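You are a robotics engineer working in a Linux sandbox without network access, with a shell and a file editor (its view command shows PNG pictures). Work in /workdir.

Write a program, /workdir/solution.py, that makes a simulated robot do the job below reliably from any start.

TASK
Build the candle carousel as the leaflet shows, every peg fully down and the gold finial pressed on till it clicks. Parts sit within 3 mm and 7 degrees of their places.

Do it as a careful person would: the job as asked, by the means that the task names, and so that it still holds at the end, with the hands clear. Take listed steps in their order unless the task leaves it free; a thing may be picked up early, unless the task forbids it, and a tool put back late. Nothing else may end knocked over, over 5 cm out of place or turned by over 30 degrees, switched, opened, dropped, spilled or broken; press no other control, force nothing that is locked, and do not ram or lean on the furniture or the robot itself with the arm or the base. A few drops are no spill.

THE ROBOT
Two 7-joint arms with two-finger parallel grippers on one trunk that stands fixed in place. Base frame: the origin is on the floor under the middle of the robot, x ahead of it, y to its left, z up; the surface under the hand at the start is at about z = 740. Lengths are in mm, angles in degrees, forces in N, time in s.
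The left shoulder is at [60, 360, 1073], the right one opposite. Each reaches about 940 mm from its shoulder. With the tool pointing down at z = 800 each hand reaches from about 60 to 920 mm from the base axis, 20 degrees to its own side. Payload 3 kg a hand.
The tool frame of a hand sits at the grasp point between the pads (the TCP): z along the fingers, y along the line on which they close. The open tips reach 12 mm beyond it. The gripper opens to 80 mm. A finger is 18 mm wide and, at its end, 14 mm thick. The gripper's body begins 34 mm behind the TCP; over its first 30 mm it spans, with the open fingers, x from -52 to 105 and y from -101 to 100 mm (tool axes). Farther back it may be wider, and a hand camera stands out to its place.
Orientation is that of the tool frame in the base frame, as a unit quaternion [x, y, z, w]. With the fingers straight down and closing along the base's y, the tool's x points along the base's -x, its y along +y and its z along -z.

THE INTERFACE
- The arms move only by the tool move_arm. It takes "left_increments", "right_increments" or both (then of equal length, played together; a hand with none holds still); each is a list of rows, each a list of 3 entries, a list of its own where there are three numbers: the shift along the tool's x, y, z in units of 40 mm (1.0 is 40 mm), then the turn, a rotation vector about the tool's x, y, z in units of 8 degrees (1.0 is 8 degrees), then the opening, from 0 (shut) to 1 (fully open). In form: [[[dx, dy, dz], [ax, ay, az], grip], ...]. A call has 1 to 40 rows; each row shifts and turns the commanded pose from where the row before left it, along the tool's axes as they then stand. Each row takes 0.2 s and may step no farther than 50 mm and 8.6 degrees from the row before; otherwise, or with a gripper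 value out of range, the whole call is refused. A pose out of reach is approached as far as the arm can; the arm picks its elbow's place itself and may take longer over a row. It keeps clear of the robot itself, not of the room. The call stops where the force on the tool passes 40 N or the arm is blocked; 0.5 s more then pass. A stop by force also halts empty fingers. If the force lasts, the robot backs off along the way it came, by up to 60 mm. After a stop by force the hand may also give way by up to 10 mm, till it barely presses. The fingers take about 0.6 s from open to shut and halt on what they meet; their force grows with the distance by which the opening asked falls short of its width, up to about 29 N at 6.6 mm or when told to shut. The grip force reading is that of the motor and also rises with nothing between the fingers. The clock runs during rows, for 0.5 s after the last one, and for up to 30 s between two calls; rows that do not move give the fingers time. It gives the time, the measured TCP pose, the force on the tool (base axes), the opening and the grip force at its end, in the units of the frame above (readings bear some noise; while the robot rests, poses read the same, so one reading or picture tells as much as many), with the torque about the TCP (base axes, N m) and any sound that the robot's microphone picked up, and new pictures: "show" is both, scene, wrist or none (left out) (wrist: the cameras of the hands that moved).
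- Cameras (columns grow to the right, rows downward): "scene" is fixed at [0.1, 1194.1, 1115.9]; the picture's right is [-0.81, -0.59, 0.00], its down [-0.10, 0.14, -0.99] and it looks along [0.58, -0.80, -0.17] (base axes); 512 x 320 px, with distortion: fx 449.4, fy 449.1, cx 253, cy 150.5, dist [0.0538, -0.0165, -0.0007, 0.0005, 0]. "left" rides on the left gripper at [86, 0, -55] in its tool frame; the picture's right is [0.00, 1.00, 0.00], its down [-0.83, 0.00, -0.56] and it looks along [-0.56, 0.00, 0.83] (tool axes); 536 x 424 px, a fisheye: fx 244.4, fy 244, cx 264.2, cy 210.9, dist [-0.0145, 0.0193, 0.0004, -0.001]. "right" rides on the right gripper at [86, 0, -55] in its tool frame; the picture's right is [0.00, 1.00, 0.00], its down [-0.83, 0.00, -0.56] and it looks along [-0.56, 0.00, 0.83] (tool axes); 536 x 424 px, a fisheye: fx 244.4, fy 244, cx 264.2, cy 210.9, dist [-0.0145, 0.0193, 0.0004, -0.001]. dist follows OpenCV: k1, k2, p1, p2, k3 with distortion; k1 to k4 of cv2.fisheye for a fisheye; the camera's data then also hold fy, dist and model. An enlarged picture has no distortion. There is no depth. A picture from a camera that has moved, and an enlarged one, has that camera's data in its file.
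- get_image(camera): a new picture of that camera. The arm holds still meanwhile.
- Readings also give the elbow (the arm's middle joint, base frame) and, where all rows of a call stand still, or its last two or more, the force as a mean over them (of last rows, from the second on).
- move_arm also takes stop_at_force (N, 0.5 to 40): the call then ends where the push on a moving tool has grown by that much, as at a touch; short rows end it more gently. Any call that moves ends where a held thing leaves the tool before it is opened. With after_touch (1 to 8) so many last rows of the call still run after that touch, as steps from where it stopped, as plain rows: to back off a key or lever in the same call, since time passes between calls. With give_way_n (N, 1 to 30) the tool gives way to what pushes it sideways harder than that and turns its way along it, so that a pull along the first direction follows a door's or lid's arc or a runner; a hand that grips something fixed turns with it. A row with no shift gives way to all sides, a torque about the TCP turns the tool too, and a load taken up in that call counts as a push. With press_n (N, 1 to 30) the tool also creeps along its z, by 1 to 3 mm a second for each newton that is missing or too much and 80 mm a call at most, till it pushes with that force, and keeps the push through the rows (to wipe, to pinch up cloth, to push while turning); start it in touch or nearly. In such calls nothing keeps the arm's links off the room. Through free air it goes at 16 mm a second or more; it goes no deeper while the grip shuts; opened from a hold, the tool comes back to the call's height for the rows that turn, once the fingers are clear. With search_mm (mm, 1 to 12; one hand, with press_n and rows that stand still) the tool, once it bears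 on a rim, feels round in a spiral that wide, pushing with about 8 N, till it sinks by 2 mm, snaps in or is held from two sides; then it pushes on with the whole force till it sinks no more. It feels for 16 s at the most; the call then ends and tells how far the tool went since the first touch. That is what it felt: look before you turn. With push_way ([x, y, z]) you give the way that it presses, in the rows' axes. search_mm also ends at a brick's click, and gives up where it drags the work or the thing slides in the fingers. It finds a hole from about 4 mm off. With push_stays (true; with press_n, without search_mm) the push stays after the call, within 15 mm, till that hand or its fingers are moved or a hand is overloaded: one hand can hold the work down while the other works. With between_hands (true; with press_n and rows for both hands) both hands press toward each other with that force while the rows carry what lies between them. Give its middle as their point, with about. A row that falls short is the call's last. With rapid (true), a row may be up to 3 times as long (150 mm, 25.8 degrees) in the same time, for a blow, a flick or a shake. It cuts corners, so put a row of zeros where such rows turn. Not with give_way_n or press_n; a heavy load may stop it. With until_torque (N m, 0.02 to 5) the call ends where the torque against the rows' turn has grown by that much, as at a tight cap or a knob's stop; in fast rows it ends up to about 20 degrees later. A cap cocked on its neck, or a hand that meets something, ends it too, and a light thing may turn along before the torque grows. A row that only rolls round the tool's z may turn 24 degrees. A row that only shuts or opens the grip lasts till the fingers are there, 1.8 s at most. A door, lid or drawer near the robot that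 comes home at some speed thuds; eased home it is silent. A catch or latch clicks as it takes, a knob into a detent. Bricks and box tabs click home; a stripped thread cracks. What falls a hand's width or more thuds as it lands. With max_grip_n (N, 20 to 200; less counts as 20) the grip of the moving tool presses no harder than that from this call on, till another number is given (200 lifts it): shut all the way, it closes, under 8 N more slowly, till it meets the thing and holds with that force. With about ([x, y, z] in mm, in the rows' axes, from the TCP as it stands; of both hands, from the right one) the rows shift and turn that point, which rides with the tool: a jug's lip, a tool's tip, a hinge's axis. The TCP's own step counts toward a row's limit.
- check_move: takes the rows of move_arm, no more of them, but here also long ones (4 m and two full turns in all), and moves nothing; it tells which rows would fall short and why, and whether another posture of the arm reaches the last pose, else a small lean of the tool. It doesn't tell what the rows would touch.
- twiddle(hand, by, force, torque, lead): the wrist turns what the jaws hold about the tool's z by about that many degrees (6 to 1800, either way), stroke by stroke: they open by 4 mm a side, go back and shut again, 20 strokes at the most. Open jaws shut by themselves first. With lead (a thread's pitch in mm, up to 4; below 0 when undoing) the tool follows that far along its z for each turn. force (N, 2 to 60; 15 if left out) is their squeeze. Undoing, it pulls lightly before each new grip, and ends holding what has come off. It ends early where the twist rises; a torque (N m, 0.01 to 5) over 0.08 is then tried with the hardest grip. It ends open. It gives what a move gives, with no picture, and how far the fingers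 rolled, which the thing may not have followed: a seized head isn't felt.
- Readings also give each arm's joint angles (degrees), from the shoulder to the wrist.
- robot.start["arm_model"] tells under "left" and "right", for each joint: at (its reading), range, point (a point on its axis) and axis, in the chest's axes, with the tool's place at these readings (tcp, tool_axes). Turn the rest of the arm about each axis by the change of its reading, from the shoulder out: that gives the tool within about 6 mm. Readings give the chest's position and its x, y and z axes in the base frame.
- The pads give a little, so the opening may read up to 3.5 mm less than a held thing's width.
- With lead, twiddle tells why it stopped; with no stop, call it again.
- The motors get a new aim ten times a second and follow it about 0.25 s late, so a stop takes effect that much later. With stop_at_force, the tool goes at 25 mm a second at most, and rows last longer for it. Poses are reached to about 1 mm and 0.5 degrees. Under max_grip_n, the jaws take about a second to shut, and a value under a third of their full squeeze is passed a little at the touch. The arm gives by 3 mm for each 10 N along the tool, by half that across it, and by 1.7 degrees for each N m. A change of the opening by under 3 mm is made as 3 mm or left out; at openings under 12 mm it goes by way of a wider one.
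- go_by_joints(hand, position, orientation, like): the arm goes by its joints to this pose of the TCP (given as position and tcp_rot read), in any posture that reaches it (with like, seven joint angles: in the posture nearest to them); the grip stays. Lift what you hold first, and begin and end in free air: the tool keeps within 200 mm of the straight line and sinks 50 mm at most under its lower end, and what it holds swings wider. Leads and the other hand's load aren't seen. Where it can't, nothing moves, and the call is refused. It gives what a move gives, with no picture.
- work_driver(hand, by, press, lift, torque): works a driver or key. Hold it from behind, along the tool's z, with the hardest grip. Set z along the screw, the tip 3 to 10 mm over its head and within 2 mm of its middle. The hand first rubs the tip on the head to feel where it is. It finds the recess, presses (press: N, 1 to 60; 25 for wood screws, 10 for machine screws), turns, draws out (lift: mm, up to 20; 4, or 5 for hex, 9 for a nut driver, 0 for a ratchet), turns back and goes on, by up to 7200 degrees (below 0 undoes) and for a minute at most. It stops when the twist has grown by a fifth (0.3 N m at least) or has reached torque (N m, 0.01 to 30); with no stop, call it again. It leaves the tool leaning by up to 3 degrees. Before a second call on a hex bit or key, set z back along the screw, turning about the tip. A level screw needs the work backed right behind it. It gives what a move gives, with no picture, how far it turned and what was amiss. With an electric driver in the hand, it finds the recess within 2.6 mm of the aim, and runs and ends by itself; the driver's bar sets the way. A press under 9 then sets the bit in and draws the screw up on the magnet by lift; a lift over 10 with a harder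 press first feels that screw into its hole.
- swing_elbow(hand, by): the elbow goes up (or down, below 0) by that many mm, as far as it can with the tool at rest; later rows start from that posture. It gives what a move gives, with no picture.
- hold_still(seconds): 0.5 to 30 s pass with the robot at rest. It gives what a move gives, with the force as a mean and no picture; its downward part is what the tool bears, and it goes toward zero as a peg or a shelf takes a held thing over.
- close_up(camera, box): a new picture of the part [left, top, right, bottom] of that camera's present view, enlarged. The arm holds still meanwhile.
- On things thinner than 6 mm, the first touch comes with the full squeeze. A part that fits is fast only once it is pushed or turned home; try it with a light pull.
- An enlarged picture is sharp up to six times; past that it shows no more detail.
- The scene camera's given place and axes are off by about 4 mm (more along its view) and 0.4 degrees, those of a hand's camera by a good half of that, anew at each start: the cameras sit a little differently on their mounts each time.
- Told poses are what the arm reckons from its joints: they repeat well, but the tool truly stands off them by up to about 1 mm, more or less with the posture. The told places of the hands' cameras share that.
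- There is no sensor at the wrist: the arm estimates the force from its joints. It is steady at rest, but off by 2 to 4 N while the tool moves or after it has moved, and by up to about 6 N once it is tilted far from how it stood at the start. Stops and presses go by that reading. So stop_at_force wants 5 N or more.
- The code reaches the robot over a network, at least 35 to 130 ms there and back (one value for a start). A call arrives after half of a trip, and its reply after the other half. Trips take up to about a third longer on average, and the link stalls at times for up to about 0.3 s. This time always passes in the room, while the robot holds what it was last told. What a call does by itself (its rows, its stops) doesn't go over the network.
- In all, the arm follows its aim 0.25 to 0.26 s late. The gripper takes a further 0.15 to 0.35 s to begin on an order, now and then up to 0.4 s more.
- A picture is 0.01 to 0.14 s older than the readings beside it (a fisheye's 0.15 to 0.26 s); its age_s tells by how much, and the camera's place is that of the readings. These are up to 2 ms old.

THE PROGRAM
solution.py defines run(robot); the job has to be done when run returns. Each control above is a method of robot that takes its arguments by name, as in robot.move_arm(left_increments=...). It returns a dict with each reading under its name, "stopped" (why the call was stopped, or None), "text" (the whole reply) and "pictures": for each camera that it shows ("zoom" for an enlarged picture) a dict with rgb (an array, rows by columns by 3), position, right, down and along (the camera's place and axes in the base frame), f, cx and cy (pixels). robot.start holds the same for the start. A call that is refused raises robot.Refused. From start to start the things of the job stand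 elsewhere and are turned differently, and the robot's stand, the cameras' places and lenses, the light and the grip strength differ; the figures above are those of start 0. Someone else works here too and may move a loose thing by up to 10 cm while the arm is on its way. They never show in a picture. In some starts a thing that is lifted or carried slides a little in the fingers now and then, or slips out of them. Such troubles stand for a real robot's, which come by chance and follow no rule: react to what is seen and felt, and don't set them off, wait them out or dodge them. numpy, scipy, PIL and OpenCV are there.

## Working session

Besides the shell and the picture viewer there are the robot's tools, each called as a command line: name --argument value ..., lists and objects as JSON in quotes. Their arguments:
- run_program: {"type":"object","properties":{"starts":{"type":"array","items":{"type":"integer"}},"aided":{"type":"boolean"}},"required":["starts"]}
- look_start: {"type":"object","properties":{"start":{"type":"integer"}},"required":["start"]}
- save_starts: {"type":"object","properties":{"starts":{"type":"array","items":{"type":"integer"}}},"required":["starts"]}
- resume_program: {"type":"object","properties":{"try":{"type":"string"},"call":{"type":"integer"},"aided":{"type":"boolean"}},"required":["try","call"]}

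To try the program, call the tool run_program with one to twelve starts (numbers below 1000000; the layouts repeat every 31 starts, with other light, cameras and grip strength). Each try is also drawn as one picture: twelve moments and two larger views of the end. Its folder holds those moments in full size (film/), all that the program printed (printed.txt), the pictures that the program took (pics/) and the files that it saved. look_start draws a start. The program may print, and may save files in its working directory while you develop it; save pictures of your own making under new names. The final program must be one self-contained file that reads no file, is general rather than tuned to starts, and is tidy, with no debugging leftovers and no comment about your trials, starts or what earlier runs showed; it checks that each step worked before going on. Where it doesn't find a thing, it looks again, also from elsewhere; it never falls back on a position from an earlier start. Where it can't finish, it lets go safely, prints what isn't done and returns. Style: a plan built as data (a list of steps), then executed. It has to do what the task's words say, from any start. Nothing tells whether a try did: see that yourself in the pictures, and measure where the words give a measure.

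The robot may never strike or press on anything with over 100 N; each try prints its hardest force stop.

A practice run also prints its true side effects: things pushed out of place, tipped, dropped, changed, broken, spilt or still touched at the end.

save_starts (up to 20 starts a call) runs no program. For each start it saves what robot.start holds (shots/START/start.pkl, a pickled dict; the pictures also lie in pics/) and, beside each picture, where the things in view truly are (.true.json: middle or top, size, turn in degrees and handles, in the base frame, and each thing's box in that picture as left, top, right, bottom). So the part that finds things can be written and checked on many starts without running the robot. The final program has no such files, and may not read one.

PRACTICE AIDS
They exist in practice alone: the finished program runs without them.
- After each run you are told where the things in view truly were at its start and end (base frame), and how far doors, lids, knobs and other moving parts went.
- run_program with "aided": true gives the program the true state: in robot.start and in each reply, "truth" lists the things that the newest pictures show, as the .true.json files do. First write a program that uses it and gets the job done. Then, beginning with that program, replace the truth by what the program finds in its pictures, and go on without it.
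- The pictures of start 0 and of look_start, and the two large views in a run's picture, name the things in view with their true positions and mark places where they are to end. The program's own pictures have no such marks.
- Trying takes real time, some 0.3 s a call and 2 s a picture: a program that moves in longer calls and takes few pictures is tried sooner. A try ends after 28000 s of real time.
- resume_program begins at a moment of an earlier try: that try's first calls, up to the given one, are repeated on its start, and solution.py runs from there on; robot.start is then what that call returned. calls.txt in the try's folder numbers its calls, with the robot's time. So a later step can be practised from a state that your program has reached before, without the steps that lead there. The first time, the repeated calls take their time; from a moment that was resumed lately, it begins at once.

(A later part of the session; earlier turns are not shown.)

```bash
cd /workdir; cat src/a_geometry.py src/f_arm.py; cat dev/e2.py; cat dev/build.sh
```

```text
"""Builds the candle carousel: finds each part with the hand cameras, plans a grasp, sets it in and checks it."""
from dataclasses import dataclass, field

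import cv2
import numpy as np
from numpy.linalg import inv, norm
from scipy.spatial import ConvexHull
from scipy.spatial.transform import Rotation

# ---------------------------------------------------------------- geometry (stacks of 4 x 4 poses; mm, degrees)

UP = np.array([0.0, 0.0, 1.0])


def pose(rot=np.eye(3), at=(0, 0, 0)):
    T = np.zeros(np.broadcast_shapes(np.shape(rot)[:-2], np.shape(at)[:-1]) + (4, 4))
    T[..., :3, :3], T[..., :3, 3], T[..., 3, 3] = rot, at, 1
    return T


def shift(x=0.0, y=0.0, z=0.0):
    return pose(at=np.stack(np.broadcast_arrays(x, y, z), -1))


def spin(vector, about=(0, 0, 0)):
    """The turn by a rotation vector about a point."""
    vector, about = np.radians(vector), np.asarray(about, float)
    R = Rotation.from_rotvec(vector.reshape(-1, 3)).as_matrix().reshape(vector.shape + (3,))
    return pose(R, about - (R @ about[..., None])[..., 0])


def turn(axis, degrees):
    return spin(np.multiply.outer(degrees, np.eye(3)['xyz'.index(axis)]))


def product(*stacks):
    """Every way of chaining one pose from each stack."""
    T = np.eye(4)[None]
    for stack in stacks:
        T = (T[:, None] @ np.reshape(stack, (1, -1, 4, 4))).reshape(-1, 4, 4)
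    return T


def carry(T, points):
    points = np.asarray(points, float)
    return points @ np.swapaxes(T[..., :3, :3], -1, -2) + (T[..., :3, 3] if points.ndim == 1 else T[..., None, :3, 3])


def unit(v):
    return v / np.maximum(norm(v, axis=-1, keepdims=True), 1e-9)


def angle(a, b):
    return np.degrees(np.arccos(np.clip(np.sum(unit(a) * unit(b), -1), -1, 1)))


def rotation_of(T):
    vectors = Rotation.from_matrix(T[..., :3, :3].reshape(-1, 3, 3)).as_rotvec()
    return np.degrees(vectors).reshape(T.shape[:-2] + (3,))


def swing(a, b):
    """The smallest rotation vector that takes direction a to direction b."""
    return unit(np.cross(a, b)) * angle(a, b)[..., None]


def heading(T):
    return np.degrees(np.arctan2(T[..., 1, 0], T[..., 0, 0]))


def wrap(degrees, period=360):
    return (degrees + period / 2) % period - period / 2


def ring(radius, count, start=0.0):
    a = np.radians(start) + np.arange(count) * 2 * np.pi / count
    return radius * np.stack([np.cos(a), np.sin(a)], 1)


def round_about(count, start=0.0):
    return turn('z', start + np.arange(count) * 360 / count)


def corners(x, y, z):
    return np.array([(a, b, c) for a in x for b in y for c in z], float)


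def prism(outline, z0, z1):
    return np.array([(x, y, z) for z in (z0, z1) for x, y in outline], float)


SAME, DOWN = pose(), turn('y', 180)


# ---------------------------------------------------------------- the arms

class Trouble(Exception):
    """A step did not go as it should."""


class Chain:
    """An arm's joints, for telling which poses it reaches and where its wrist then is."""

    def __init__(self, start, side):
        model = start['arm_model'][side]
        chest = pose(np.transpose(start['chest axes']), start['chest position'])
        self.home, self.range = np.array(model['at']), np.array(model['range'])
        self.axes, self.points = unit(model['axis'] @ chest[:3, :3].T), carry(chest, model['point'])
        self.tool = chest @ pose(Rotation.from_matrix(np.transpose(model['tool_axes'])).as_matrix(), model['tcp'])
        self.shoulder, self.sign = self.points[0], 1 if side == 'left' else -1

    def forward(self, q):
        T, axes, points = pose(at=q[:, :3] * 0), [], []
        for i, turned in enumerate((q - self.home).T):
            axes.append(T[:, :3, :3] @ self.axes[i])
            points.append(carry(T, self.points[i]))
            T = T @ spin(np.outer(turned, self.axes[i]), self.points[i])
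        return T @ self.tool, np.stack(axes, 1), np.stack(points, 1)

    def split(self, T):
        """A pose as position, lean and a yaw that is counted the way the last joint winds."""
        lean = swing(-UP, T[..., :3, 2])
        out = T[..., :3, 3] - self.shoulder
        middle = np.degrees(np.arctan2(out[..., 1], out[..., 0])) - 45 * self.sign
        yaw = middle + wrap(heading(spin(-lean) @ T @ DOWN) - middle)
        return np.concatenate([T[..., :3, 3], lean, yaw[..., None]], -1)

    @staticmethod
    def join(v):
        return pose(at=v[..., :3]) @ spin(v[..., 3:6]) @ turn('z', v[..., 6]) @ DOWN


class Arm:
    """One arm: its commanded pose, its fingers, its camera and what it holds."""

    def __init__(self, robot, side):
        self.robot, self.side, self.reading = robot, side, robot.start
        self.chain, self.mount = Chain(robot.start, side), MOUNT
        self.lens = dict(robot.start['pictures'][side])
        self.aim, self.opening = self.told(), self.width()

    def read(self, name):
        return np.array(self.reading[f'{self.side}_{name}'], float)

    def told(self):
        return pose(Rotation.from_quat(self.read('tcp_rot')).as_matrix(), self.read('position'))

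    def width(self):
        return float(self.read('width'))

    def rows(self, path):
        steps = inv(np.concatenate([[self.aim], path[:-1]])) @ path
        grip = float(np.clip(self.opening / 80, 0, 1))
        return [[(step[:3, 3] / 40).tolist(), (rotation_of(step) / 8).tolist(), grip] for step in steps]

    def line(self, start, end, pace=48.0):
        """Poses from start to end, a row's length apart."""
        a, b = self.chain.split(start), self.chain.split(end)
        d = b - a
        count = int(np.ceil(max(norm(d[:3]) / pace, norm(d[3:]) / min(pace, 7.5), 1)))
        return self.chain.join(a + d * np.linspace(0, 1, count + 1)[1:, None])

    def play(self, path, **options):
        """Runs along the poses; tells why the robot stopped, if it did."""
        for first in range(0, len(path), 40):
            part = path[first:first + 40]
            self.reading = self.robot.move_arm(**{f'{self.side}_increments': self.rows(part)}, **options)
            if self.reading['stopped']:
                self.aim = self.told()
                return self.reading['stopped']
            self.aim = part[-1]
        return None

    def go(self, *stops, pace=48.0, **options):
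        legs = [self.line(a, b, pace) for a, b in zip((self.aim,) + stops, stops)]
        return self.play(np.concatenate(legs), **options)

    def fingers(self, opening):
        self.opening = opening
        self.play(self.aim[None])

    def view(self):
        picture = self.robot.get_image(camera=self.side)['pictures'][self.side]
        return View(picture, self.mount, self.width())

    def zoom(self, points):
        """An enlarged picture that takes in the points."""
        camera = self.told() @ MOUNT
        now = dict(self.lens, position=camera[:3, 3], right=camera[:3, 0], down=camera[:3, 1], along=camera[:3, 2])
        wide = View(now, self.mount, self.width())
        uv = np.clip(wide.project(points), 0, wide.size)
        middle, half = (uv.min(0) + uv.max(0)) / 2, np.maximum(np.ptp(uv, axis=0) / 2, 30)
        box = np.clip([middle - half, middle + half + 1], 0, wide.size).astype(int).ravel().tolist()
        return View(self.robot.close_up(camera=self.side, box=box)['pictures']['zoom'], self.mount, self.width())


def run(robot):
    import pickle
    out=[]
    A={s:Arm(robot,s) for s in ('left','right')}
    a=A['left']; A['right'].go(shift(350,-550,1050)@DOWN)
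    rng=np.random.default_rng(1)
    for i in range(30):
        az=rng.uniform(0,360); t=rng.choice([0,20,35,45,60,75]); yaw=rng.uniform(-200,110)
        T=a.chain.join(np.array([rng.uniform(520,760),rng.uniform(0,550),rng.uniform(1010,1040)+(t>50)*30,t*np.cos(np.radians(az)),t*np.sin(np.radians(az)),0,yaw]))
        if T[0,2]<-.1: T[0,3]=min(T[0,3],600)
        path=a.line(a.aim,T); k=max(1,len(path)//38+1); q0=a.read('joint angles'); A0=a.aim
        r=robot.check_move(left_increments=a.rows(path[::-k][::-1]))
        if i<2: print(r.keys())
        txt=r['text']; st=None; t0=a.reading['t']
        st=a.play(path); e=inv(T)@a.told()
        print(i,t,len(path),round(a.reading['t']-t0,1),txt[:330],'|',st,np.round(e[:3,3],1),np.round(rotation_of(e),1),a.read('joint angles'))
        out.append((A0,q0,T,a.told(),a.read('joint angles'),a.read('elbow'),txt,st))
        if st: a.aim=a.told()
    pickle.dump((robot.start['arm_model'],out),open('ik.pkl','wb'))
#!/bin/bash
# usage: build.sh [extra files]  -> solution.py
cd /workdir; cat src/[a-y]_*.py "$@" > solution.py; python3 -c "import ast;ast.parse(open('solution.py').read())" && wc -l solution.py
```

```bash
cd /workdir; cat src/b_shapes.py src/c_parts.py src/d_vision.py
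```

```text
# ---------------------------------------------------------------- models of the parts

WOOD, PALE, RED, GREEN, GOLD, WHITE, BLACK, STEEL, BLUE, OAK = range(10)
FACES = 18


def planes_of(points):
    """The faces of a convex solid as FACES rows of [normal, offset], negative inside."""
    planes = ConvexHull(points).equations
    planes = planes[np.unique(planes.round(4) + 0.0, axis=0, return_index=True)[1]]
    return planes[np.arange(FACES) % len(planes)]


def place_planes(T, solids):
    return solids @ inv(T)


def hidden(points, eye, solids):
    """Which of the points some solid hides from the eye."""
    if not len(points) or not len(solids):
        return np.zeros(len(points), bool)
    at_eye = (solids[..., :3] @ eye + solids[..., 3] + 0.12).astype(np.float32)[..., None]
    rate = solids[..., :3].astype(np.float32) @ (points - eye).T.astype(np.float32)
    rate[np.abs(rate) < 1e-6] = 1e-6
    t = -at_eye / rate
    enter = np.where(rate < 0, t, 0).max(1)
    leave = np.where(rate > 0, t, 1).min(1)
    return (enter < leave).any(0)


class Shape:
    """A thing as convex solids, with points along its edges, its round sides and over its skin."""

    def __init__(self, step=1.5):
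        self.step = step
        self.solids = np.zeros((0, FACES, 4))
        self.edges = np.zeros((0, 14))    # point, tangent, two face normals, ink, shows from any side
        self.sides = np.zeros((0, 6))     # axis x and y, height, radius, slope, ink
        self.skin = np.zeros((0, 7))      # point, normal, ink

    def add(self, name, *columns):
        count = len(columns[0])
        columns = [np.broadcast_to(c, (count, np.shape(c)[-1] if np.ndim(c) else 1)) for c in columns]
        setattr(self, name, np.vstack([getattr(self, name), np.hstack(columns)]))

    def spaced(self, length, step):
        count = max(1, round(length / step))
        return ((np.arange(count) + 0.5) / count)[:, None]

    def circle(self, at, r, z, n1, n2, ink, shows):
        way = ring(1, max(14, round(2 * np.pi * r / self.step)))
        zero = np.zeros((len(way), 1))
        normals = [np.hstack([way * n[0], zero + n[1]]) for n in (n1, n2)]
        self.add('edges', np.hstack([at + way * r, zero + z]), np.hstack([way[:, ::-1] * (-1, 1), zero]),
                 *normals, ink, shows)

    def lathe(self, profile, at=(0, 0)):
        """A turned body from rows of (radius, height, ink of the stretch above), bottom first."""
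        rows = [(0, *profile[0][1:])] + list(profile) + [(0, *profile[-1][1:])]
        last = None
        for (r0, z0, ink), (r1, z1, _) in zip(rows, rows[1:]):
            n = unit(np.array([z1 - z0, r0 - r1], float))
            if last:
                self.circle(at, r0, z0, last[0], n, ink, float(last[1] != ink or last[0] @ n < 0.6))
            last = n, ink
            for t in self.spaced(np.hypot(r1 - r0, z1 - z0), 2 * self.step)[:, 0]:
                r, z = r0 + t * (r1 - r0), z0 + t * (z1 - z0)
                way = ring(1, max(6, round(np.pi * r / self.step)))
                zero = np.zeros((len(way), 1))
                self.add('skin', np.hstack([at + way * r, zero + z]), np.hstack([way * n[0], zero + n[1]]), ink)
            if z1 > z0:
                t = self.spaced(z1 - z0, self.step)
                self.add('sides', t * 0 + at, z0 + t * (z1 - z0), r0 + t * (r1 - r0), (r0 - r1) / (z1 - z0), ink)
                points = np.vstack([prism(at + ring(r, 16), z, z)[:16] for r, z in ((r0, z0), (r1, z1))])
                self.solids = np.concatenate([self.solids, [planes_of(points)]])
        return self

    def bore(self, at, r, z, ink, up=1):
        """The mouth of a round hole in a face."""
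        self.circle(at, r, z, (0, up), (0, up), ink, 1.0)
        self.skin = self.skin[norm(self.skin[:, :3] - (*at, z), axis=1) > r + 0.5]
        return self

    def slot(self, outline, z, ink):
        """The mouth of a many-sided hole in a top face."""
        outline = prism(outline, z, z)[:len(outline)]
        for a, b in zip(outline, np.roll(outline, 1, 0)):
            self.add('edges', a + self.spaced(norm(b - a), self.step) * (b - a), unit(b - a), UP, UP, ink, 1.0)
        self.skin = self.skin[norm(self.skin[:, :3] - outline.mean(0), axis=1) > 5]
        return self

    def block(self, points, ink, flank=None):
        """A convex body; flank is the ink of its upright faces."""
        hull = ConvexHull(points)
        normals = hull.equations[:, :3]
        for i, face in enumerate(hull.simplices):
            for k, j in enumerate(hull.neighbors[i]):
                a, b = points[np.delete(face, k)]
                bend = normals[i] @ normals[j]
                if i < j and bend < 0.9999:
                    t = self.spaced(norm(b - a), self.step)
                    self.add('edges', a + t * (b - a), unit(b - a), normals[i], normals[j], ink, float(bend < 0.6))
        planes = planes_of(points)
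        for plane in np.unique(planes, axis=0):
            n, on = plane[:3], points[np.abs(points @ plane[:3] + plane[3]) < 1e-3]
            u = unit(on[norm(on - on[0], axis=1).argsort()[1]] - on[0])
            axes = np.array([u, np.cross(n, u)])
            flat = (on - on[0]) @ axes.T
            a, b = [lo + self.spaced(hi - lo, 2 * self.step) * (hi - lo) for lo, hi in zip(flat.min(0), flat.max(0))]
            grid = on[0] + (a[:, None] * axes[0] + b[None] * axes[1]).reshape(-1, 3)
            grid = grid[(grid @ planes[:, :3].T + planes[:, 3]).max(1) < 1e-3]
            self.add('skin', grid, n, ink if flank is None or abs(n[2]) > 0.5 else flank)
        self.solids = np.concatenate([self.solids, [planes]])
        return self

    def box(self, x, y, half_x, half_y, z0, z1, ink):
        return self.block(corners((x - half_x, x + half_x), (y - half_y, y + half_y), (z0, z1)), ink)

    def inside(self, points):
        return ((self.solids[..., :3] @ points.T + self.solids[..., 3:]).max(1) < -0.01).any(0)

    def joined(self):
        """Drops the edges and the skin that lie in the joints between blocks."""
        point, step = self.edges[:, :3], 0.2 * (self.edges[:, 6:9] - self.edges[:, 9:12])
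        self.edges = self.edges[~(self.inside(point + step) | self.inside(point - step))]
        self.skin = self.skin[~self.inside(self.skin[:, :3] + 0.2 * self.skin[:, 3:6])]
        return self

    def outline(self, eye):
        """Points, tangents, outward directions and inks of the edges that show from the eye (own axes)."""
        e = self.edges
        sight = unit(eye - e[:, :3])
        a, b = np.sum(sight * e[:, 6:9], 1), np.sum(sight * e[:, 9:12], 1)
        rim = a * b < 0
        keep = (rim | (e[:, 13] > 0)) & (np.maximum(a, b) > 0.05)
        rows = [np.hstack([e[:, :6], (e[:, 6:9] + e[:, 9:12]) * rim[:, None], e[:, 12:13]])[keep]]
        x, y, z, r, slope, ink = self.sides.T
        reach = (r - slope * (eye[2] - z)) / np.maximum(np.hypot(eye[0] - x, eye[1] - y), 1e-6)
        for side in (-1, 1):
            a = np.arctan2(eye[1] - y, eye[0] - x) + side * np.arccos(np.clip(reach, -1, 1))
            c, s = np.cos(a), np.sin(a)
            row = np.stack([x + r * c, y + r * s, z, -slope * c, -slope * s, z * 0 + 1, c, s, slope, ink], 1)
            rows.append(row[np.abs(reach) < 0.95])
        return np.vstack(rows)
def plinth_shape():
    shape = Shape(2).lathe([(94.3, 0, RED), (94.3, 3, RED), (92, 6, RED), (92, 20, WOOD)]).bore((0, 0), 3.1, 20, WOOD)
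    for hole, cup in zip(ring(68, 3), ring(74, 3, 60)):
        shape.bore(hole, 4.1, 20, WOOD).lathe([(10.5, 20, GOLD), (10.5, 33, GOLD)], cup).bore(cup, 6.55, 33, GOLD)
    return shape


def turntable_shape():
    shape = Shape(1.5).lathe([(2, 0, STEEL), (3, 2, STEEL), (3, 12, GOLD), (8, 12, GOLD), (8, 14, GREEN),
                              (46, 14, GREEN), (46, 25, GREEN), (6, 25, WOOD), (6, 80.5, WOOD), (3, 85.5, STEEL),
                              (3, 138, STEEL), (1.8, 140, STEEL)])
    for hole in ring(30, 3, 60):
        shape.bore(hole, 3.1, 25, GREEN).bore(hole, 3.1, 14, GREEN, -1)
    return shape


def snowman_shape():
    return Shape(1).lathe([(2, 0, WOOD), (3, 2, WOOD), (3, 10, WHITE), (8, 10, WHITE), (11.4, 15, WHITE),
                           (11.4, 25.2, WHITE), (7.9, 31.7, RED), (9.4, 31.7, RED), (9.4, 35.1, RED),
                           (7.8, 35.1, WHITE), (8.7, 39, WHITE), (8.5, 45, WHITE), (6.6, 48.4, BLACK),
                           (9.7, 48.4, BLACK), (9.7, 50.3, BLACK), (6, 50.3, BLACK), (5.2, 60, BLACK)])


def pillar_shape():
    return Shape(1.2).lathe([(2.2, 0, WOOD), (4, 3, WOOD), (4, 12, RED), (8.4, 12, RED), (8.4, 24, RED), (5.8, 28, RED),
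                             (8.4, 41.5, RED), (8.4, 62.5, RED), (5.8, 76, RED), (8.4, 80, RED), (8.4, 92, RED),
                             (4, 92, WOOD), (4, 101, WOOD), (2.2, 104, WOOD)])


def candle_shape():
    return Shape(1).lathe([(5.1, 0, WHITE), (6.3, 2, WHITE), (6.3, 52.7, WHITE), (2.3, 58.2, WHITE)])


def canopy_shape():
    shape = Shape(1.5)
    arm = np.vstack([ring(12.5, 16, -90)[:9] + (68, 0), [(7.217, 12.5), (-0.01, 0), (7.217, -12.5)]])
    for T in round_about(3):
        shape.block(carry(T, prism(arm, 0, 8)), WOOD, RED)
    shape.joined()
    for hole, r in [((0, 0), 3.55)] + [(hole, 4.45) for hole in ring(68, 3)]:
        shape.bore(hole, r, 8, WOOD).bore(hole, r, 0, WOOD, -1)
    return shape


def hub_shape():
    shape = Shape(1).lathe([(28, 0, RED), (28, 24, RED), (3, 24, WOOD), (3, 31, WOOD), (2, 33, WOOD)])
    for T in round_about(6):
        shape.slot(carry(T, [(13.9, -2.6, 0), (24.1, -2.6, 0), (24.1, 2.6, 0), (13.9, 2.6, 0)])[:, :2], 24, RED)
    return shape.bore((0, 0), 3.1, 0, RED, -1)


def finial_shape():
    return Shape(1).lathe([(7.7, 0, GOLD), (7.7, 10.6, GOLD), (4.7, 14.9, GOLD), (10, 20.7, GOLD), (9.9, 29.7, GOLD),
                           (0.4, 42.2, GOLD)]).bore((0, 0), 3, 0, GOLD, -1)


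def vane_shape():
    blade = [(x, side * y) for x, y in ((33, 5.8), (98.5, 18.5), (105, 10.1)) for side in (1, -1)]
    shape = Shape(1.2).box(17.75, 0, 22.75, 4.45, 0, 10, WOOD).box(0, 0, 5, 2.45, -12, 0.01, WOOD)
    return shape.block(carry(shift(z=4.7) @ turn('x', 30), prism(blade, -1.1, 1.1)), PALE).joined()


def left_tray_shape():
    shape = Shape(3).box(0, 0, 149.7, 129.7, 0, 8, OAK).box(-60, 90, 68, 13, 8, 21, WOOD)
    return shape.box(-105, -35, 13, 68, 8, 19.5, WOOD).box(85, 66, 23, 23, 8, 21, WOOD)


def right_tray_shape():
    shape = Shape(3).box(0, 0, 149.7, 129.7, 0, 8, OAK).box(-63, -60, 65, 13, 8, 22.5, WOOD)
    for x in range(-125, 126, 50):
        shape.box(x, 110, 9, 10.5, 8, 22, WOOD).box(x, 73, 4, 2.3, 8, 21, WOOD)
    return shape


def leaflet_shape():
    return Shape(5).block(carry(shift(z=4.5) @ turn('y', 28.5), corners((0, 4), (-210, 210), (0, 298))), WHITE)




# ---------------------------------------------------------------- pictures

MOUNT = shift(85.7, 0, -55) @ turn('y', -34.15) @ turn('z', 90)
OPPONENT = np.array([[1 / 3, 1 / 3, 1 / 3], [1.5, -1.5, 0], [0, -1.5, 1.5]], np.float32)


def chroma(rgb):
    """Log brightness and two log colour ratios; shadows change the first alone."""
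    r, g, b = cv2.split(np.log(rgb.astype(np.float32) + 10))
    return cv2.merge([(r + g + b) / 3, r - g, b - g])


def sample(image, uv):
    uv = np.ascontiguousarray(uv, np.float32)
    flat = uv.reshape(-1, uv.shape[-2], 2)
    out = cv2.remap(image, flat, None, cv2.INTER_LINEAR, borderMode=cv2.BORDER_REPLICATE)
    return out.reshape(uv.shape[:-1] + image.shape[2:])


class View:
    """A hand camera's picture, with the camera's pose and what the hand itself hides."""

    def __init__(self, picture, mount, width, cast=(0, 0, 0)):
        axes = np.column_stack([picture['right'], picture['down'], picture['along']])
        self.tool = pose(Rotation.from_matrix(axes).as_matrix(), picture['position']) @ inv(MOUNT)
        self.T = self.tool @ mount
        self.eye = self.T[:3, 3]
        self.picture, self.width, self.f = picture, width, picture['f']
        self.size = np.array(picture['rgb'].shape[1::-1])
        self.rgb = picture['rgb'].astype(np.float32)
        self.colour = chroma(picture['rgb']) - np.float32(cast)
        self.blurred, self.painted = {}, None

    def project(self, points):
        p = (np.asarray(points, float) - self.eye) @ self.T[:3, :3]
        pic = self.picture
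        if pic.get('model') == 'fisheye':
            r = np.hypot(p[..., 0], p[..., 1]) + 1e-9
            t = np.arctan2(r, p[..., 2])
            scale = t * (1 + sum(k * t ** (2 * i + 2) for i, k in enumerate(pic['dist']))) / r
        else:
            scale = 1 / np.maximum(p[..., 2], 1e-3)
        return p[..., :2] * scale[..., None] * (pic['f'], pic.get('fy', pic['f'])) + (pic['cx'], pic['cy'])

    def holds(self, uv, margin=3):
        return ((uv > margin) & (uv < self.size - 1 - margin)).all(-1)

    def scale(self, point):
        """Pixels to the millimetre at a point."""
        return self.f / max((point - self.eye) @ self.T[:3, 2], 0.5 * norm(point - self.eye))

    def level(self, blur):
        blur = round(2 * np.log2(max(blur, 0.7))) / 2
        if blur not in self.blurred:
            self.blurred[blur] = cv2.GaussianBlur(cv2.transform(self.rgb, OPPONENT), (0, 0), 2 ** blur)
        return self.blurred[blur]

    def visible(self, points, solids):
        keep = self.holds(self.project(points))
        keep[keep] = ~hidden(points[keep], self.eye, solids)
        return keep


def trace(view, rows, reach):
    """Looks across each model edge for the picture's edge: its place, normal, offset and strength."""
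    uv = view.project(rows[:, :3])
    along = unit(view.project(rows[:, :3] + 0.1 * rows[:, 3:6]) - uv)
    across = along[:, ::-1] * (-1, 1)
    step = max(0.7, reach / 5)
    s = np.arange(-12, 13) * step
    grid = uv[:, None] + s[None, :, None] * across[:, None]
    image = view.level(0.7 * step)
    lines = [sample(image, grid + k * 1.5 * step * along[:, None]) for k in (-1, 0, 1)]
    mean = sum(lines) / 3
    change = norm(mean[:, 2:] - mean[:, :-2], axis=2)
    slant = norm(lines[2] - lines[0], axis=2)[:, 1:-1] / 1.5
    left, mid, right = change[:, :-2], change[:, 1:-1], change[:, 2:]
    clean = np.maximum(mid - slant[:, 1:-1], 0) * (mid >= left) * (mid > right) / (mean[:, 2:-2, 0] + 20)
    strength = clean ** 2 / (clean ** 2 + 0.06 ** 2)
    offset = s[2:-2] + step * 0.5 * (left - right) / np.minimum(left - 2 * mid + right, -1e-6) * (clean > 0)
    best = (strength * np.exp(-0.5 * (offset / reach) ** 2)).argmax(1)
    pick = np.arange(len(uv)), best
    return uv + offset[pick][:, None] * across, across, offset[pick], strength[pick]


def edges_in(view, shape, T, solids):
    """The model's edge points that the view can see, in the view's frame."""
    rows = shape.outline(carry(inv(T), view.eye))
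    rows = rows[::1 + len(rows) // 900]
    rows[:, :3], rows[:, 3:6], rows[:, 6:9] = carry(T, rows[:, :3]), rows[:, 3:6] @ T[:3, :3].T, rows[:, 6:9] @ T[:3, :3].T
    return rows[view.visible(rows[:, :3], np.concatenate([place_planes(T, shape.solids), solids]))]


def fit(shape, start, views, reaches, slack, blockers=lambda view: np.zeros((0, FACES, 4))):
    """The pose at which the model's edges lie on the pictures' edges; slack is its spread round start (mm, degrees)."""
    T, middle = start.copy(), shape.skin[:, :3].mean(0)
    prior = np.diag(1 / np.array(slack, float) ** 2)
    for reach in reaches:
        matches = []
        for view in views:
            rows = edges_in(view, shape, T, blockers(view))
            if len(rows) > 5:
                scale = view.scale(carry(T, middle))
                spot, across, _, strength = trace(view, rows, max(reach * scale, 1.0))
                matches.append((view, carry(inv(T), rows[:, :3]), spot, across, strength, max(reach * scale / 2, 0.6)))
        for _ in range(3):
            pivot = carry(T, middle)
            H = prior.copy()
            pull = prior @ np.concatenate([carry(start, middle) - pivot, rotation_of(start @ inv(T))])
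            for view, points, spot, across, strength, spread in matches:
                P = carry(T, points)
                uv = view.project(P)
                slope = np.sum((view.project(P + 0.01 * np.eye(3)[:, None]) - uv) * across, 2).T / 0.01
                J = np.hstack([slope, np.radians(np.cross(P - pivot, slope))])
                miss = np.sum((spot - uv) * across, 1)
                weight = strength / (1 + (miss / spread) ** 2) ** 2 / (2 * spread) ** 2
                H += J.T @ (J * weight[:, None])
                pull += J.T @ (miss * weight)
            step = np.linalg.solve(H, pull)
            T = shift(*step[:3]) @ spin(step[3:], pivot) @ T
    return T
```

```bash
cd /workdir; cat dev/lib.py dev/ba.py dev/mont.py; cat dev/ortho.py; head -c 2500 dev/lay.txt; ls runs view | head -80
```

```text
import glob,pickle,json,sys,time
for _f in sorted(glob.glob('/workdir/src/[a-y]_*.py')):
    exec(compile(open(_f).read(),_f,'exec'))
def draw(view,items,solids=None,scale=1.0,im=None):
    if im is None: im=cv2.resize(np.ascontiguousarray(view.picture['rgb'][...,::-1]),None,fx=scale,fy=scale,interpolation=cv2.INTER_CUBIC)
    for shape,T in items:
        rows=shape.outline(carry(inv(T),view.eye)); P=carry(T,rows[:,:3])
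        S=place_planes(T,shape.solids)
        if solids is not None: S=np.concatenate([S,solids])
        for u in view.project(P[view.visible(P,S)]):
            q=((u+.5)*scale-.5).round().astype(int); im[q[1],q[0]]=(0,255,0); im[min(q[1]+1,im.shape[0]-1),q[0]]=(255,0,255)
    return im
def grid(ims,cols,path='/workdir/view/a.png',flip=True,labels=None):
    H=max(i.shape[0] for i in ims);W=max(i.shape[1] for i in ims)
    M=np.zeros(((len(ims)+cols-1)//cols*H,cols*W,3),np.uint8)
    for k,i in enumerate(ims):
        i=np.ascontiguousarray(i[::-1,::-1] if flip else i)
        if labels: cv2.putText(i,str(labels[k]),(3,14),0,.45,(0,255,255),1)
        M[k//cols*H:k//cols*H+i.shape[0],k%cols*W:k%cols*W+i.shape[1]]=i
    cv2.imwrite(path,M)
np.set_printoptions(precision=2,suppress=True,linewidth=150)
# offline: refine any named parameters of a scene of (view, camera pose, shape, pose) items
from scipy.spatial import cKDTree
def six(p,n,about=(0,0,0)):
    return shift(*[p.get(n+k,0) for k in 'xyz'])@spin([p.get(n+k,0) for k in 'abc'],about)
def add6(p,sig,n,s):
    for k,v in zip('xyzabc',s):
        p.setdefault(n+k,0.)
        if v>0: sig[n+k]=v
def setcam(v,C): v.T=C; v.eye=C[:3,3]
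_cache={}
def cached(build,p):
    names=build.__code__.co_varnames[:build.__code__.co_argcount]; kw={k:p[k] for k in names if k in p}
    key=(build.__name__,tuple(kw.items()))
    if key not in _cache:
        if len(_cache)>300: _cache.clear()
        _cache[key]=build(**kw)
    return _cache[key]
def defaults(build):
    return dict(zip(build.__code__.co_varnames[:build.__code__.co_argcount][-len(build.__defaults__):],map(float,build.__defaults__)))
NONE=np.zeros((0,FACES,4))
def bundle(scene,p,sig,reaches=(1.5,1,.6,.4,.25,.15),show=None):
    p=dict(p); p0=dict(p); names=list(sig)
    for reach in reaches:
        items=scene(p); n=len(names); H=np.diag([1/sig[k]**2 for k in names]); g=np.array([(p0[k]-p[k])/sig[k]**2 for k in names]); res=[]
        pert=[scene({**p,k:p[k]+1e-3}) for k in names]
        for i,(v,C,sh,T,bl) in enumerate(items):
            setcam(v,C); rows=edges_in(v,sh,T,bl)
            if len(rows)<6: res.append((0,0)); continue
            sc=v.scale(rows[:,:3].mean(0)); spot,ac,off,st=trace(v,rows,max(reach*sc,1)); sp=max(reach*sc/2,.6)
            uv=v.project(rows[:,:3]); L=carry(inv(T),rows[:,:3]); eye=carry(inv(T),v.eye); J=np.zeros((len(uv),n))
            for k in range(n):
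                _,C2,s2,T2,_=pert[k][i]; L2=L
                if s2 is sh and (T2==T).all() and (C2==C).all(): continue
                if s2 is not sh:
                    Q=s2.outline(eye)[:,:3]; d,j=cKDTree(Q).query(L); L2=np.where((d<.02)[:,None],Q[j],L)
                setcam(v,C2); J[:,k]=np.sum((v.project(carry(T2,L2))-uv)*ac,1)/1e-3
            setcam(v,C)
            w=st/(1+(off/sp)**2)**2/(2*sp)**2
            H+=J.T@(J*w[:,None]); g+=J.T@(off*w); res.append((np.median(np.abs(off[st>.3]))/sc,(st*(np.abs(off)<max(1,.2*sc))).mean()))
        for k,s in zip(names,np.linalg.solve(H,g)): p[k]+=s
    sd=np.sqrt(np.diag(inv(H)))
    print(' '.join('%s=%.2f(%.2f)'%(k,p[k],sd[i]) for i,k in enumerate(names) if show is None or show(k))); print('res',np.array(res).T)
    return p
def render(scene,p,cols,scale=1.0,gamma=.7,flip=True,path='/workdir/view/a.png',only=None):
    ims={}
    for v,C,sh,T,bl in scene(p):
        setcam(v,C)
        if id(v) not in ims: ims[id(v)]=cv2.resize((255*(v.picture['rgb'][...,::-1]/255.)**gamma).astype(np.uint8),None,fx=scale,fy=scale,interpolation=cv2.INTER_CUBIC)
        draw(v,[(sh,T)],bl,scale,ims[id(v)])
    ims=list(ims.values())
    grid([ims[i] for i in only] if only else ims,cols,path,flip)
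def loadpic(path):
    p=json.load(open(path[:-4]+'.json')); p['rgb']=cv2.imread(path)[...,::-1].copy()
    for k in ('position','right','down','along'): p[k]=np.array(p[k])
    return p
def back(v,C,px,z,flip=True):
    u=np.array(px,float)
    if flip: u=v.size-1-u
    d=C[:3,:3]@np.array([(u[0]-v.picture['cx'])/v.f,(u[1]-v.picture['cy'])/v.f,1])
    return C[:3,3]+d*(z-C[2,3])/d[2]
def along(a,b): return shift(*a)@spin(swing(UP,np.array(b)-a))
def mountof(p,n='m'): return shift(p[n+'x'],p[n+'y'],p[n+'z'])@MOUNT@spin([p[n+'a'],p[n+'b'],p[n+'c']])
import sys,cv2,numpy as np
# usage: mont.py out cols scale [rot] files...
out=sys.argv[1]; cols=int(sys.argv[2]); sc=float(sys.argv[3]); fs=sys.argv[4:]
rot=False
if fs[0]=='rot': rot=True; fs=fs[1:]
ims=[]
for f in fs:
    im=cv2.imread(f)
    if rot: im=cv2.rotate(im,cv2.ROTATE_180)
    im=cv2.resize(im,None,fx=sc,fy=sc,interpolation=cv2.INTER_CUBIC if sc>1 else cv2.INTER_AREA)
    cv2.putText(im,f.split('/')[-1][:-4],(3,14),0,0.5,(0,255,255),1)
    ims.append(im)
H=max(i.shape[0] for i in ims);W=max(i.shape[1] for i in ims)
rows=(len(ims)+cols-1)//cols
M=np.zeros((rows*H,cols*W,3),np.uint8)
for k,i in enumerate(ims):
    M[k//cols*H:k//cols*H+i.shape[0],k%cols*W:k%cols*W+i.shape[1]]=i
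cv2.imwrite(out,M)
exec(open('dev/base.py').read())
def ortho(pics,c,half,z,res=0.5):
    n=int(2*half/res); g=(np.arange(n)-n/2)*res
    X,Y=np.meshgrid(c[0]-g,c[1]-g,indexing='ij')
    P=np.stack([X.ravel(),Y.ravel(),np.full(X.size,z)],1)
    out=np.zeros((n,n,3),np.uint8)
    for p in pics:
        uv=project(p,P).reshape(n,n,2).astype(np.float32)
        im=cv2.remap(p['rgb'],uv[...,0],uv[...,1],cv2.INTER_LINEAR)
        H,W=p['rgb'].shape[:2]
        m=(uv[...,0]>1)&(uv[...,0]<W-2)&(uv[...,1]>1)&(uv[...,1]<H-2)
        out[m]=im[m]
    return out
if __name__=='__main__':
    import sys,glob
    ims=[]
    h=sys.argv[1]
    for s in sys.argv[2:]:
        d=pickle.load(open(glob.glob(f'runs/*_start{s}/survey.pkl')[-1],'rb'))
        pics=[d[h,1,'raw']]+[d[h,1,i,j] for i in(-1,1) for j in (-1,1)]
        c=pics[0]['position']+[20,0,0]
        im=ortho(pics,c,225,755,0.85)[...,::-1].copy()
        cv2.putText(im,'%s c=%d,%d'%(s,c[0],c[1]),(3,14),0,.5,(0,255,255),1)
        ims.append(im)
    while len(ims)%3: ims.append(ims[0]*0)
    cv2.imwrite('view/a.png',np.vstack([np.hstack(ims[i:i+3]) for i in range(0,len(ims),3)]))
== start 0 [528.2, 239.8, 1013.3] [525.9, -153.1, 1023.4] [1.0000e-01 1.1941e+03 1.1159e+03]
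   canopy [142, 127, 8] (767,348,760 y-90 t0)
   hub [55, 55, 33] (878,-264,764 y133 t0)
   pillar [17, 17, 104] (630,490,801 y-90 t0) (685,490,801 y-90 t0) (740,490,801 y-90 t0)
   plinth [190, 190, 33] (740,99,756 y-93 t0)
   snowman [23, 23, 60] (610,325,778 y141 t0) (587,283,770 y3 t0) (886,341,778 y-94 t0)
   turntable [89, 89, 140] (892,527,818 y158 t0)
   vane [110, 33, 28] (609,-180,763 y-82 t3) (658,-173,763 y-82 t3) (708,-166,763 y-82 t3) (742,-350,751 y-23 t23) (807,-152,763 y-82 t3) (857,-145,763 y-82 t3)
== start 1 [490.6, 223.5, 1007.7] [365.2, -648.7, 1011.6] [-239.4 1946.1 1723.6]
   canopy [142, 127, 8] (772,217,760 y-92 t0)
   hub [55, 55, 33] (824,-396,764 y34 t0)
   pillar [17, 17, 104] (640,364,801 y-92 t0) (695,362,801 y-92 t0) (750,360,801 y-92 t0)
   plinth [190, 190, 33] (683,-17,756 y162 t0)
   snowman [23, 23, 60] (885,437,770 y137 t0) (583,293,753 y-87 t101) (700,471,751 y170 t94)
   turntable [89, 89, 140] (839,332,819 y-92 t0)
   vane [110, 33, 28] (580,-220,746 y-110 t33) (668,-252,763 y-92 t3) (718,-254,763 y-92 t3) (768,-256,763 y-92 t3) (818,-258,763 y-92 t3) (868,-259,763 y-92 t3)
== start 2 [518.3, 295.0, 986.4] [535.5, -178.6, 1085.0] [ 580.5 1067.1 1083.3]
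   canopy [142, 127, 8] (767,398,760 y-90 t0)
   hub [55, 55, 33] (859,-253,764 y-114 t0)
   pillar [17, 17, 104] (630,540,801 y-90 t0) (685,540,801 y-90 t0) (740,540,801 y-90 t0)
   plinth [190, 190, 33] (761,140,756 y-179 t0)
   snowman [23, 23, 60] (588,552,770 y-170 t0) (704,402,762 y-100 t76) (628,327,778 y151 t0)
   turntable [89, 89, 140] (920,492,807 y-88 t18)
   vane [110, 33, 28] (594,-74,763 y-91 t3) (644,-75,763 y-91 t3) (644,-249,758 y-22 t80) (717,-33,750 y-97 t25) (794,-77,763 y-91 t3) (844,-78,763 y-91 t3)
== start 3 [513.5, 346.9, 1025.9] [562.5, -137.7, 1028.0] [ 160.7 -607.4 1079. ]
   canopy [142, 127, 8] (767,398,760 y-90 t0)
   hub [55, 55, 33] (828,-250,764 y20 t0)
   pillar [17, 17, 104] (630,540,801 y-90 t0) (685,540,801 y-90 t0) (740,540,801 y-90 t0)
   plinth [190, 190, 33] (764,139,756 y-85 t0)
   snowman [23, 23, 60] (589,441,770 y3 t0) (585,572,770 y-47 t0) (863,344,778 y-64 t0)
   turntable [89, 89, 140] (821,549,818 y-113 t0)
   vane [110, 33, 28] (620,-99,763 y-90 t3) (670,-99,763 y-90 t3) (720,-99,763 y-90 t3) (770,-99,763 y-90 t3) (820,-99,763 y-90 t3) (870,-99,763 y-90 t3)
== start 4 [646.4, 243.5, 1040.3] [495.6, -169.5, 1083.2] [ 345.4 -7runs:
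002_start1
004_start0
005_start0
006_start0
007_start0
007_start1
007_start2
007_start3
007_start4
007_start5
008_start0
008_start3
009_start3
010_start3

view:
a.png
b.png
```

View /workdir/start0/pics/000_scene.png

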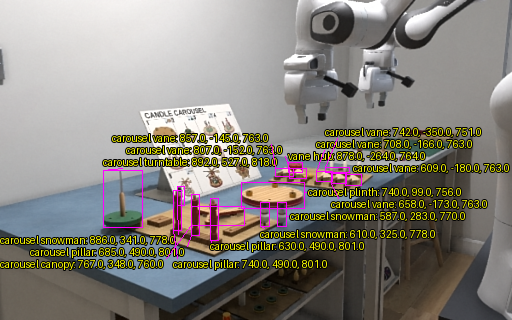

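```bash
cd /workdir; cat dev/e1.py | head -70; python3 dev/ortho.py left 0 1 2 3 4 5; cp view/a.png view/b.png; python3 dev/ortho.py right 0 1 2 3 4 5; ls shots/1 shots/1/pics; cat shots/1/pics/000_left.true.json | head -c 1500; cat shots/1/pics/000_left.json
```

```text
def run(robot):
    b = Bot(robot)
    sc = robot.start['pictures']['scene']
    out = {}
    def P(r,h='left'): return (r['t'], r[h+'_position'], r[h+'_tcp_rot'], r[h+'_ft_force'], r[h+'_width'], r['stopped'])
    h='left'
    Z=[[0,0,0],[0,0,0],1]
    r=b.go(h,[700,139,900],DOWN); print('go',P(r))
    for i in range(2): r=robot.hold_still(seconds=.5); print('hold',P(r))
    for i in range(2): r=robot.move_arm(left_increments=[Z]); print('zero',P(r))
    for d in (.2,.2,.2,.2,-.2,-.2,-.2,-.5,.5,1,-1):
        r=robot.move_arm(left_increments=[[[-d/40,d/40,0],[0,0,0],1]]); print(d,P(r))
    b.last=r
    # views of the plinth from several sides
    C=np.array([764,139,762.])
    k=0
    for yaw,tilt,dist in ((0,-10,210),(0,-35,220),(60,-15,210),(-60,-10,210),(-110,0,200)):
        R=rz(yaw)@ry(tilt)@DOWN
        cam=C-R@np.array([-0.3,0,0.954])*dist
        b.go(h,cam-R@CAM,R); r=robot.hold_still(seconds=.5); b.last=r; print(cam-R@CAM,P(r))
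        pic=robot.get_image(camera=h)['pictures'][h]
        out['plinth',k]=(zoom_at(robot,h,pic,C,210),b.pose(h),r[h+'_width']); k+=1
    # pads
    b.go(h,[620,200,900],DOWN)
    for g in (1,.4,.1):
        r=b.go(h,[620,200,900],DOWN,g=g); r=robot.hold_still(seconds=1); b.last=r
        pic=robot.get_image(camera=h)['pictures'][h]; p,R=b.pose(h)
        out['pads',g]=(zoom_at(robot,h,pic,p,g*80+45),b.pose(h),r[h+'_width'])
    # turntable
    b.go(h,[700,450,980],DOWN,g=.4); C=np.array([821,549,800.])
    k=0
    for yaw,tilt,dist in ((0,-30,240),(50,-30,240)):
        R=rz(yaw)@ry(tilt)@DOWN
        cam=C-R@np.array([-0.3,0,0.954])*dist
        b.go(h,cam-R@CAM,R); r=robot.hold_still(seconds=.5); b.last=r; print(cam-R@CAM,P(r))
        pic=robot.get_image(camera=h)['pictures'][h]
        out['tt',k]=(zoom_at(robot,h,pic,C,160),b.pose(h),r[h+'_width']); k+=1
    R=rz(14)@DOWN
    b.go(h,[821,549,960],R); b.go(h,[821,549,900],R); print(P(b.go(h,[821,549,900],R))); print(P(b.go(h,[821,549,872],R,step=6)))
    b.go(h,[821,549,872],R,g=0); print(P(robot.hold_still(seconds=1)))
    b.go(h,[821,549,900],R,step=6); b.go(h,[780,500,1020],R)
    # shown to the right hand's camera
    Q=np.array([560,60,1060.]); b.go('right',[560,-250,1000],DOWN); b.go(h,Q,rz(90)@DOWN)
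    for k,(tilt,cz,size) in enumerate(((-72,-60,170),(-72,-105,110),(-95,-105,110))):
        C=Q+[0,0,cz]; R=rz(90)@ry(tilt)@DOWN
        cam=C-R@np.array([-0.3,0,0.954])*220
        b.go('right',cam-R@CAM,R); r=robot.hold_still(seconds=.5); b.last=r; print(cam-R@CAM,P(r,'right'))
        pic=robot.get_image(camera='right')['pictures']['right']
        out['ttside',k]=(zoom_at(robot,'right',pic,C,size),b.pose(h),r[h+'_width'])
    b.go('right',[500,-300,1020],DOWN)
    b.go(h,[764,139,990],DOWN); b.go(h,[764,139,895],DOWN); print(P(b.go(h,[764,139,895],DOWN)))
    r=b.go(h,[764,139,865],DOWN,step=2,stop_at_force=8); print(P(r),r['text'][-300:])
    b.go(h,b.pose(h)[0],DOWN,g=.4); b.go(h,[764,139,960],DOWN)
    print([t for t in robot.get_image(camera='scene')['truth'] if 'turnt' in t['name']])
    # drag the plinth by its nearest cup
    a=np.radians(185); c=np.array([764+72*np.cos(a),139+72*np.sin(a),776])
    b.go(h,[c[0]-40,c[1],960],DOWN,g=.5); R=ry(-35)@DOWN; b.go(h,c+[-20,0,40],R); b.go(h,c+[0,0,4],R,step=8); b.go(h,c+[0,0,4],R,g=0); print(P(robot.hold_still(seconds=1)))
    print(P(b.go(h,c+[-40,-30,4],R,step=5))); print(P(b.go(h,c+[-70,-85,4],rz(35)@R,step=3)))
    b.go(h,b.pose(h)[0],None,g=.5); b.go(h,b.pose(h)[0]+[-40,-30,80],None)
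    pickle.dump(out, open('parts.pkl', 'wb'))
shots/1:
pics
start.pkl

shots/1/pics:
000_left.json
000_left.png
000_left.true.json
000_right.json
000_right.png
000_right.true.json
000_scene.json
000_scene.png
000_scene.true.json
{"time_s": 0.0, "things": [{"name": "carousel plinth", "centre": [683.0, -17.0, 756.0], "size": [190.0, 190.0, 33.0], "yaw": 162.0, "tilt": 0, "foot_top_z": [740.0, 773.0], "box": [93, 192, 186, 278]}, {"name": "carousel turntable", "centre": [839.0, 332.0, 819.0], "size": [89.0, 89.0, 140.0], "yaw": -92.0, "tilt": 0, "foot_top_z": [749.0, 889.0], "box": [291, 284, 338, 354]}, {"name": "carousel snowman", "centre": [885.0, 437.0, 770.0], "size": [23.0, 23.0, 60.0], "yaw": 137.0, "tilt": 0, "foot_top_z": [740.0, 800.0], "box": [348, 301, 358, 320]}, {"name": "carousel snowman", "centre": [583.0, 293.0, 753.0], "size": [23.0, 23.0, 60.0], "yaw": -87.0, "tilt": 101, "foot_top_z": [732.0, 774.0], "box": [301, 172, 318, 211]}, {"name": "carousel snowman", "centre": [700.0, 471.0, 751.0], "size": [23.0, 23.0, 60.0], "yaw": 170.0, "tilt": 94, "foot_top_z": [734.0, 768.0], "box": [378, 239, 405, 252]}, {"name": "carousel pillar", "centre": [640.0, 364.0, 801.0], "size": [17.0, 17.0, 104.0], "yaw": -92.0, "tilt": 0, "foot_top_z": [749.0, 853.0], "box": [343, 220, 372, 268]}, {"name": "carousel pillar", "centre": [695.0, 362.0, 801.0], "size": [17.0, 17.0, 104.0], "yaw": -92.0, "tilt": 0, "foot_top_z": [749.0, 853.0], "box": [336, 246, 356, 288]}, {"name": "carousel pillar", "centre": [750.0, 360.0, 801.0], "size": [17.0, 17.0, 104.0], "yaw": -92.0, "tilt": 0, "foot_top_z": [749.0, 853.0], "box": [329, 266, 352, 312]}, {"name": "carousel canopy", "centre": [772.0, 217.0, 760.0], "size"{"position": [404.9, 223.2, 1062.8], "right": [0.0009, 1.0, 0.001], "down":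 [0.826, -0.0012, 0.5637], "along": [0.5637, 0.0004, -0.826], "f": 244.4, "cx": 264.2, "cy": 210.9, "fy": 244.0, "dist": [-0.0145, 0.0193, 0.0004, -0.001], "model": "fisheye", "age_s": 0.19}
```

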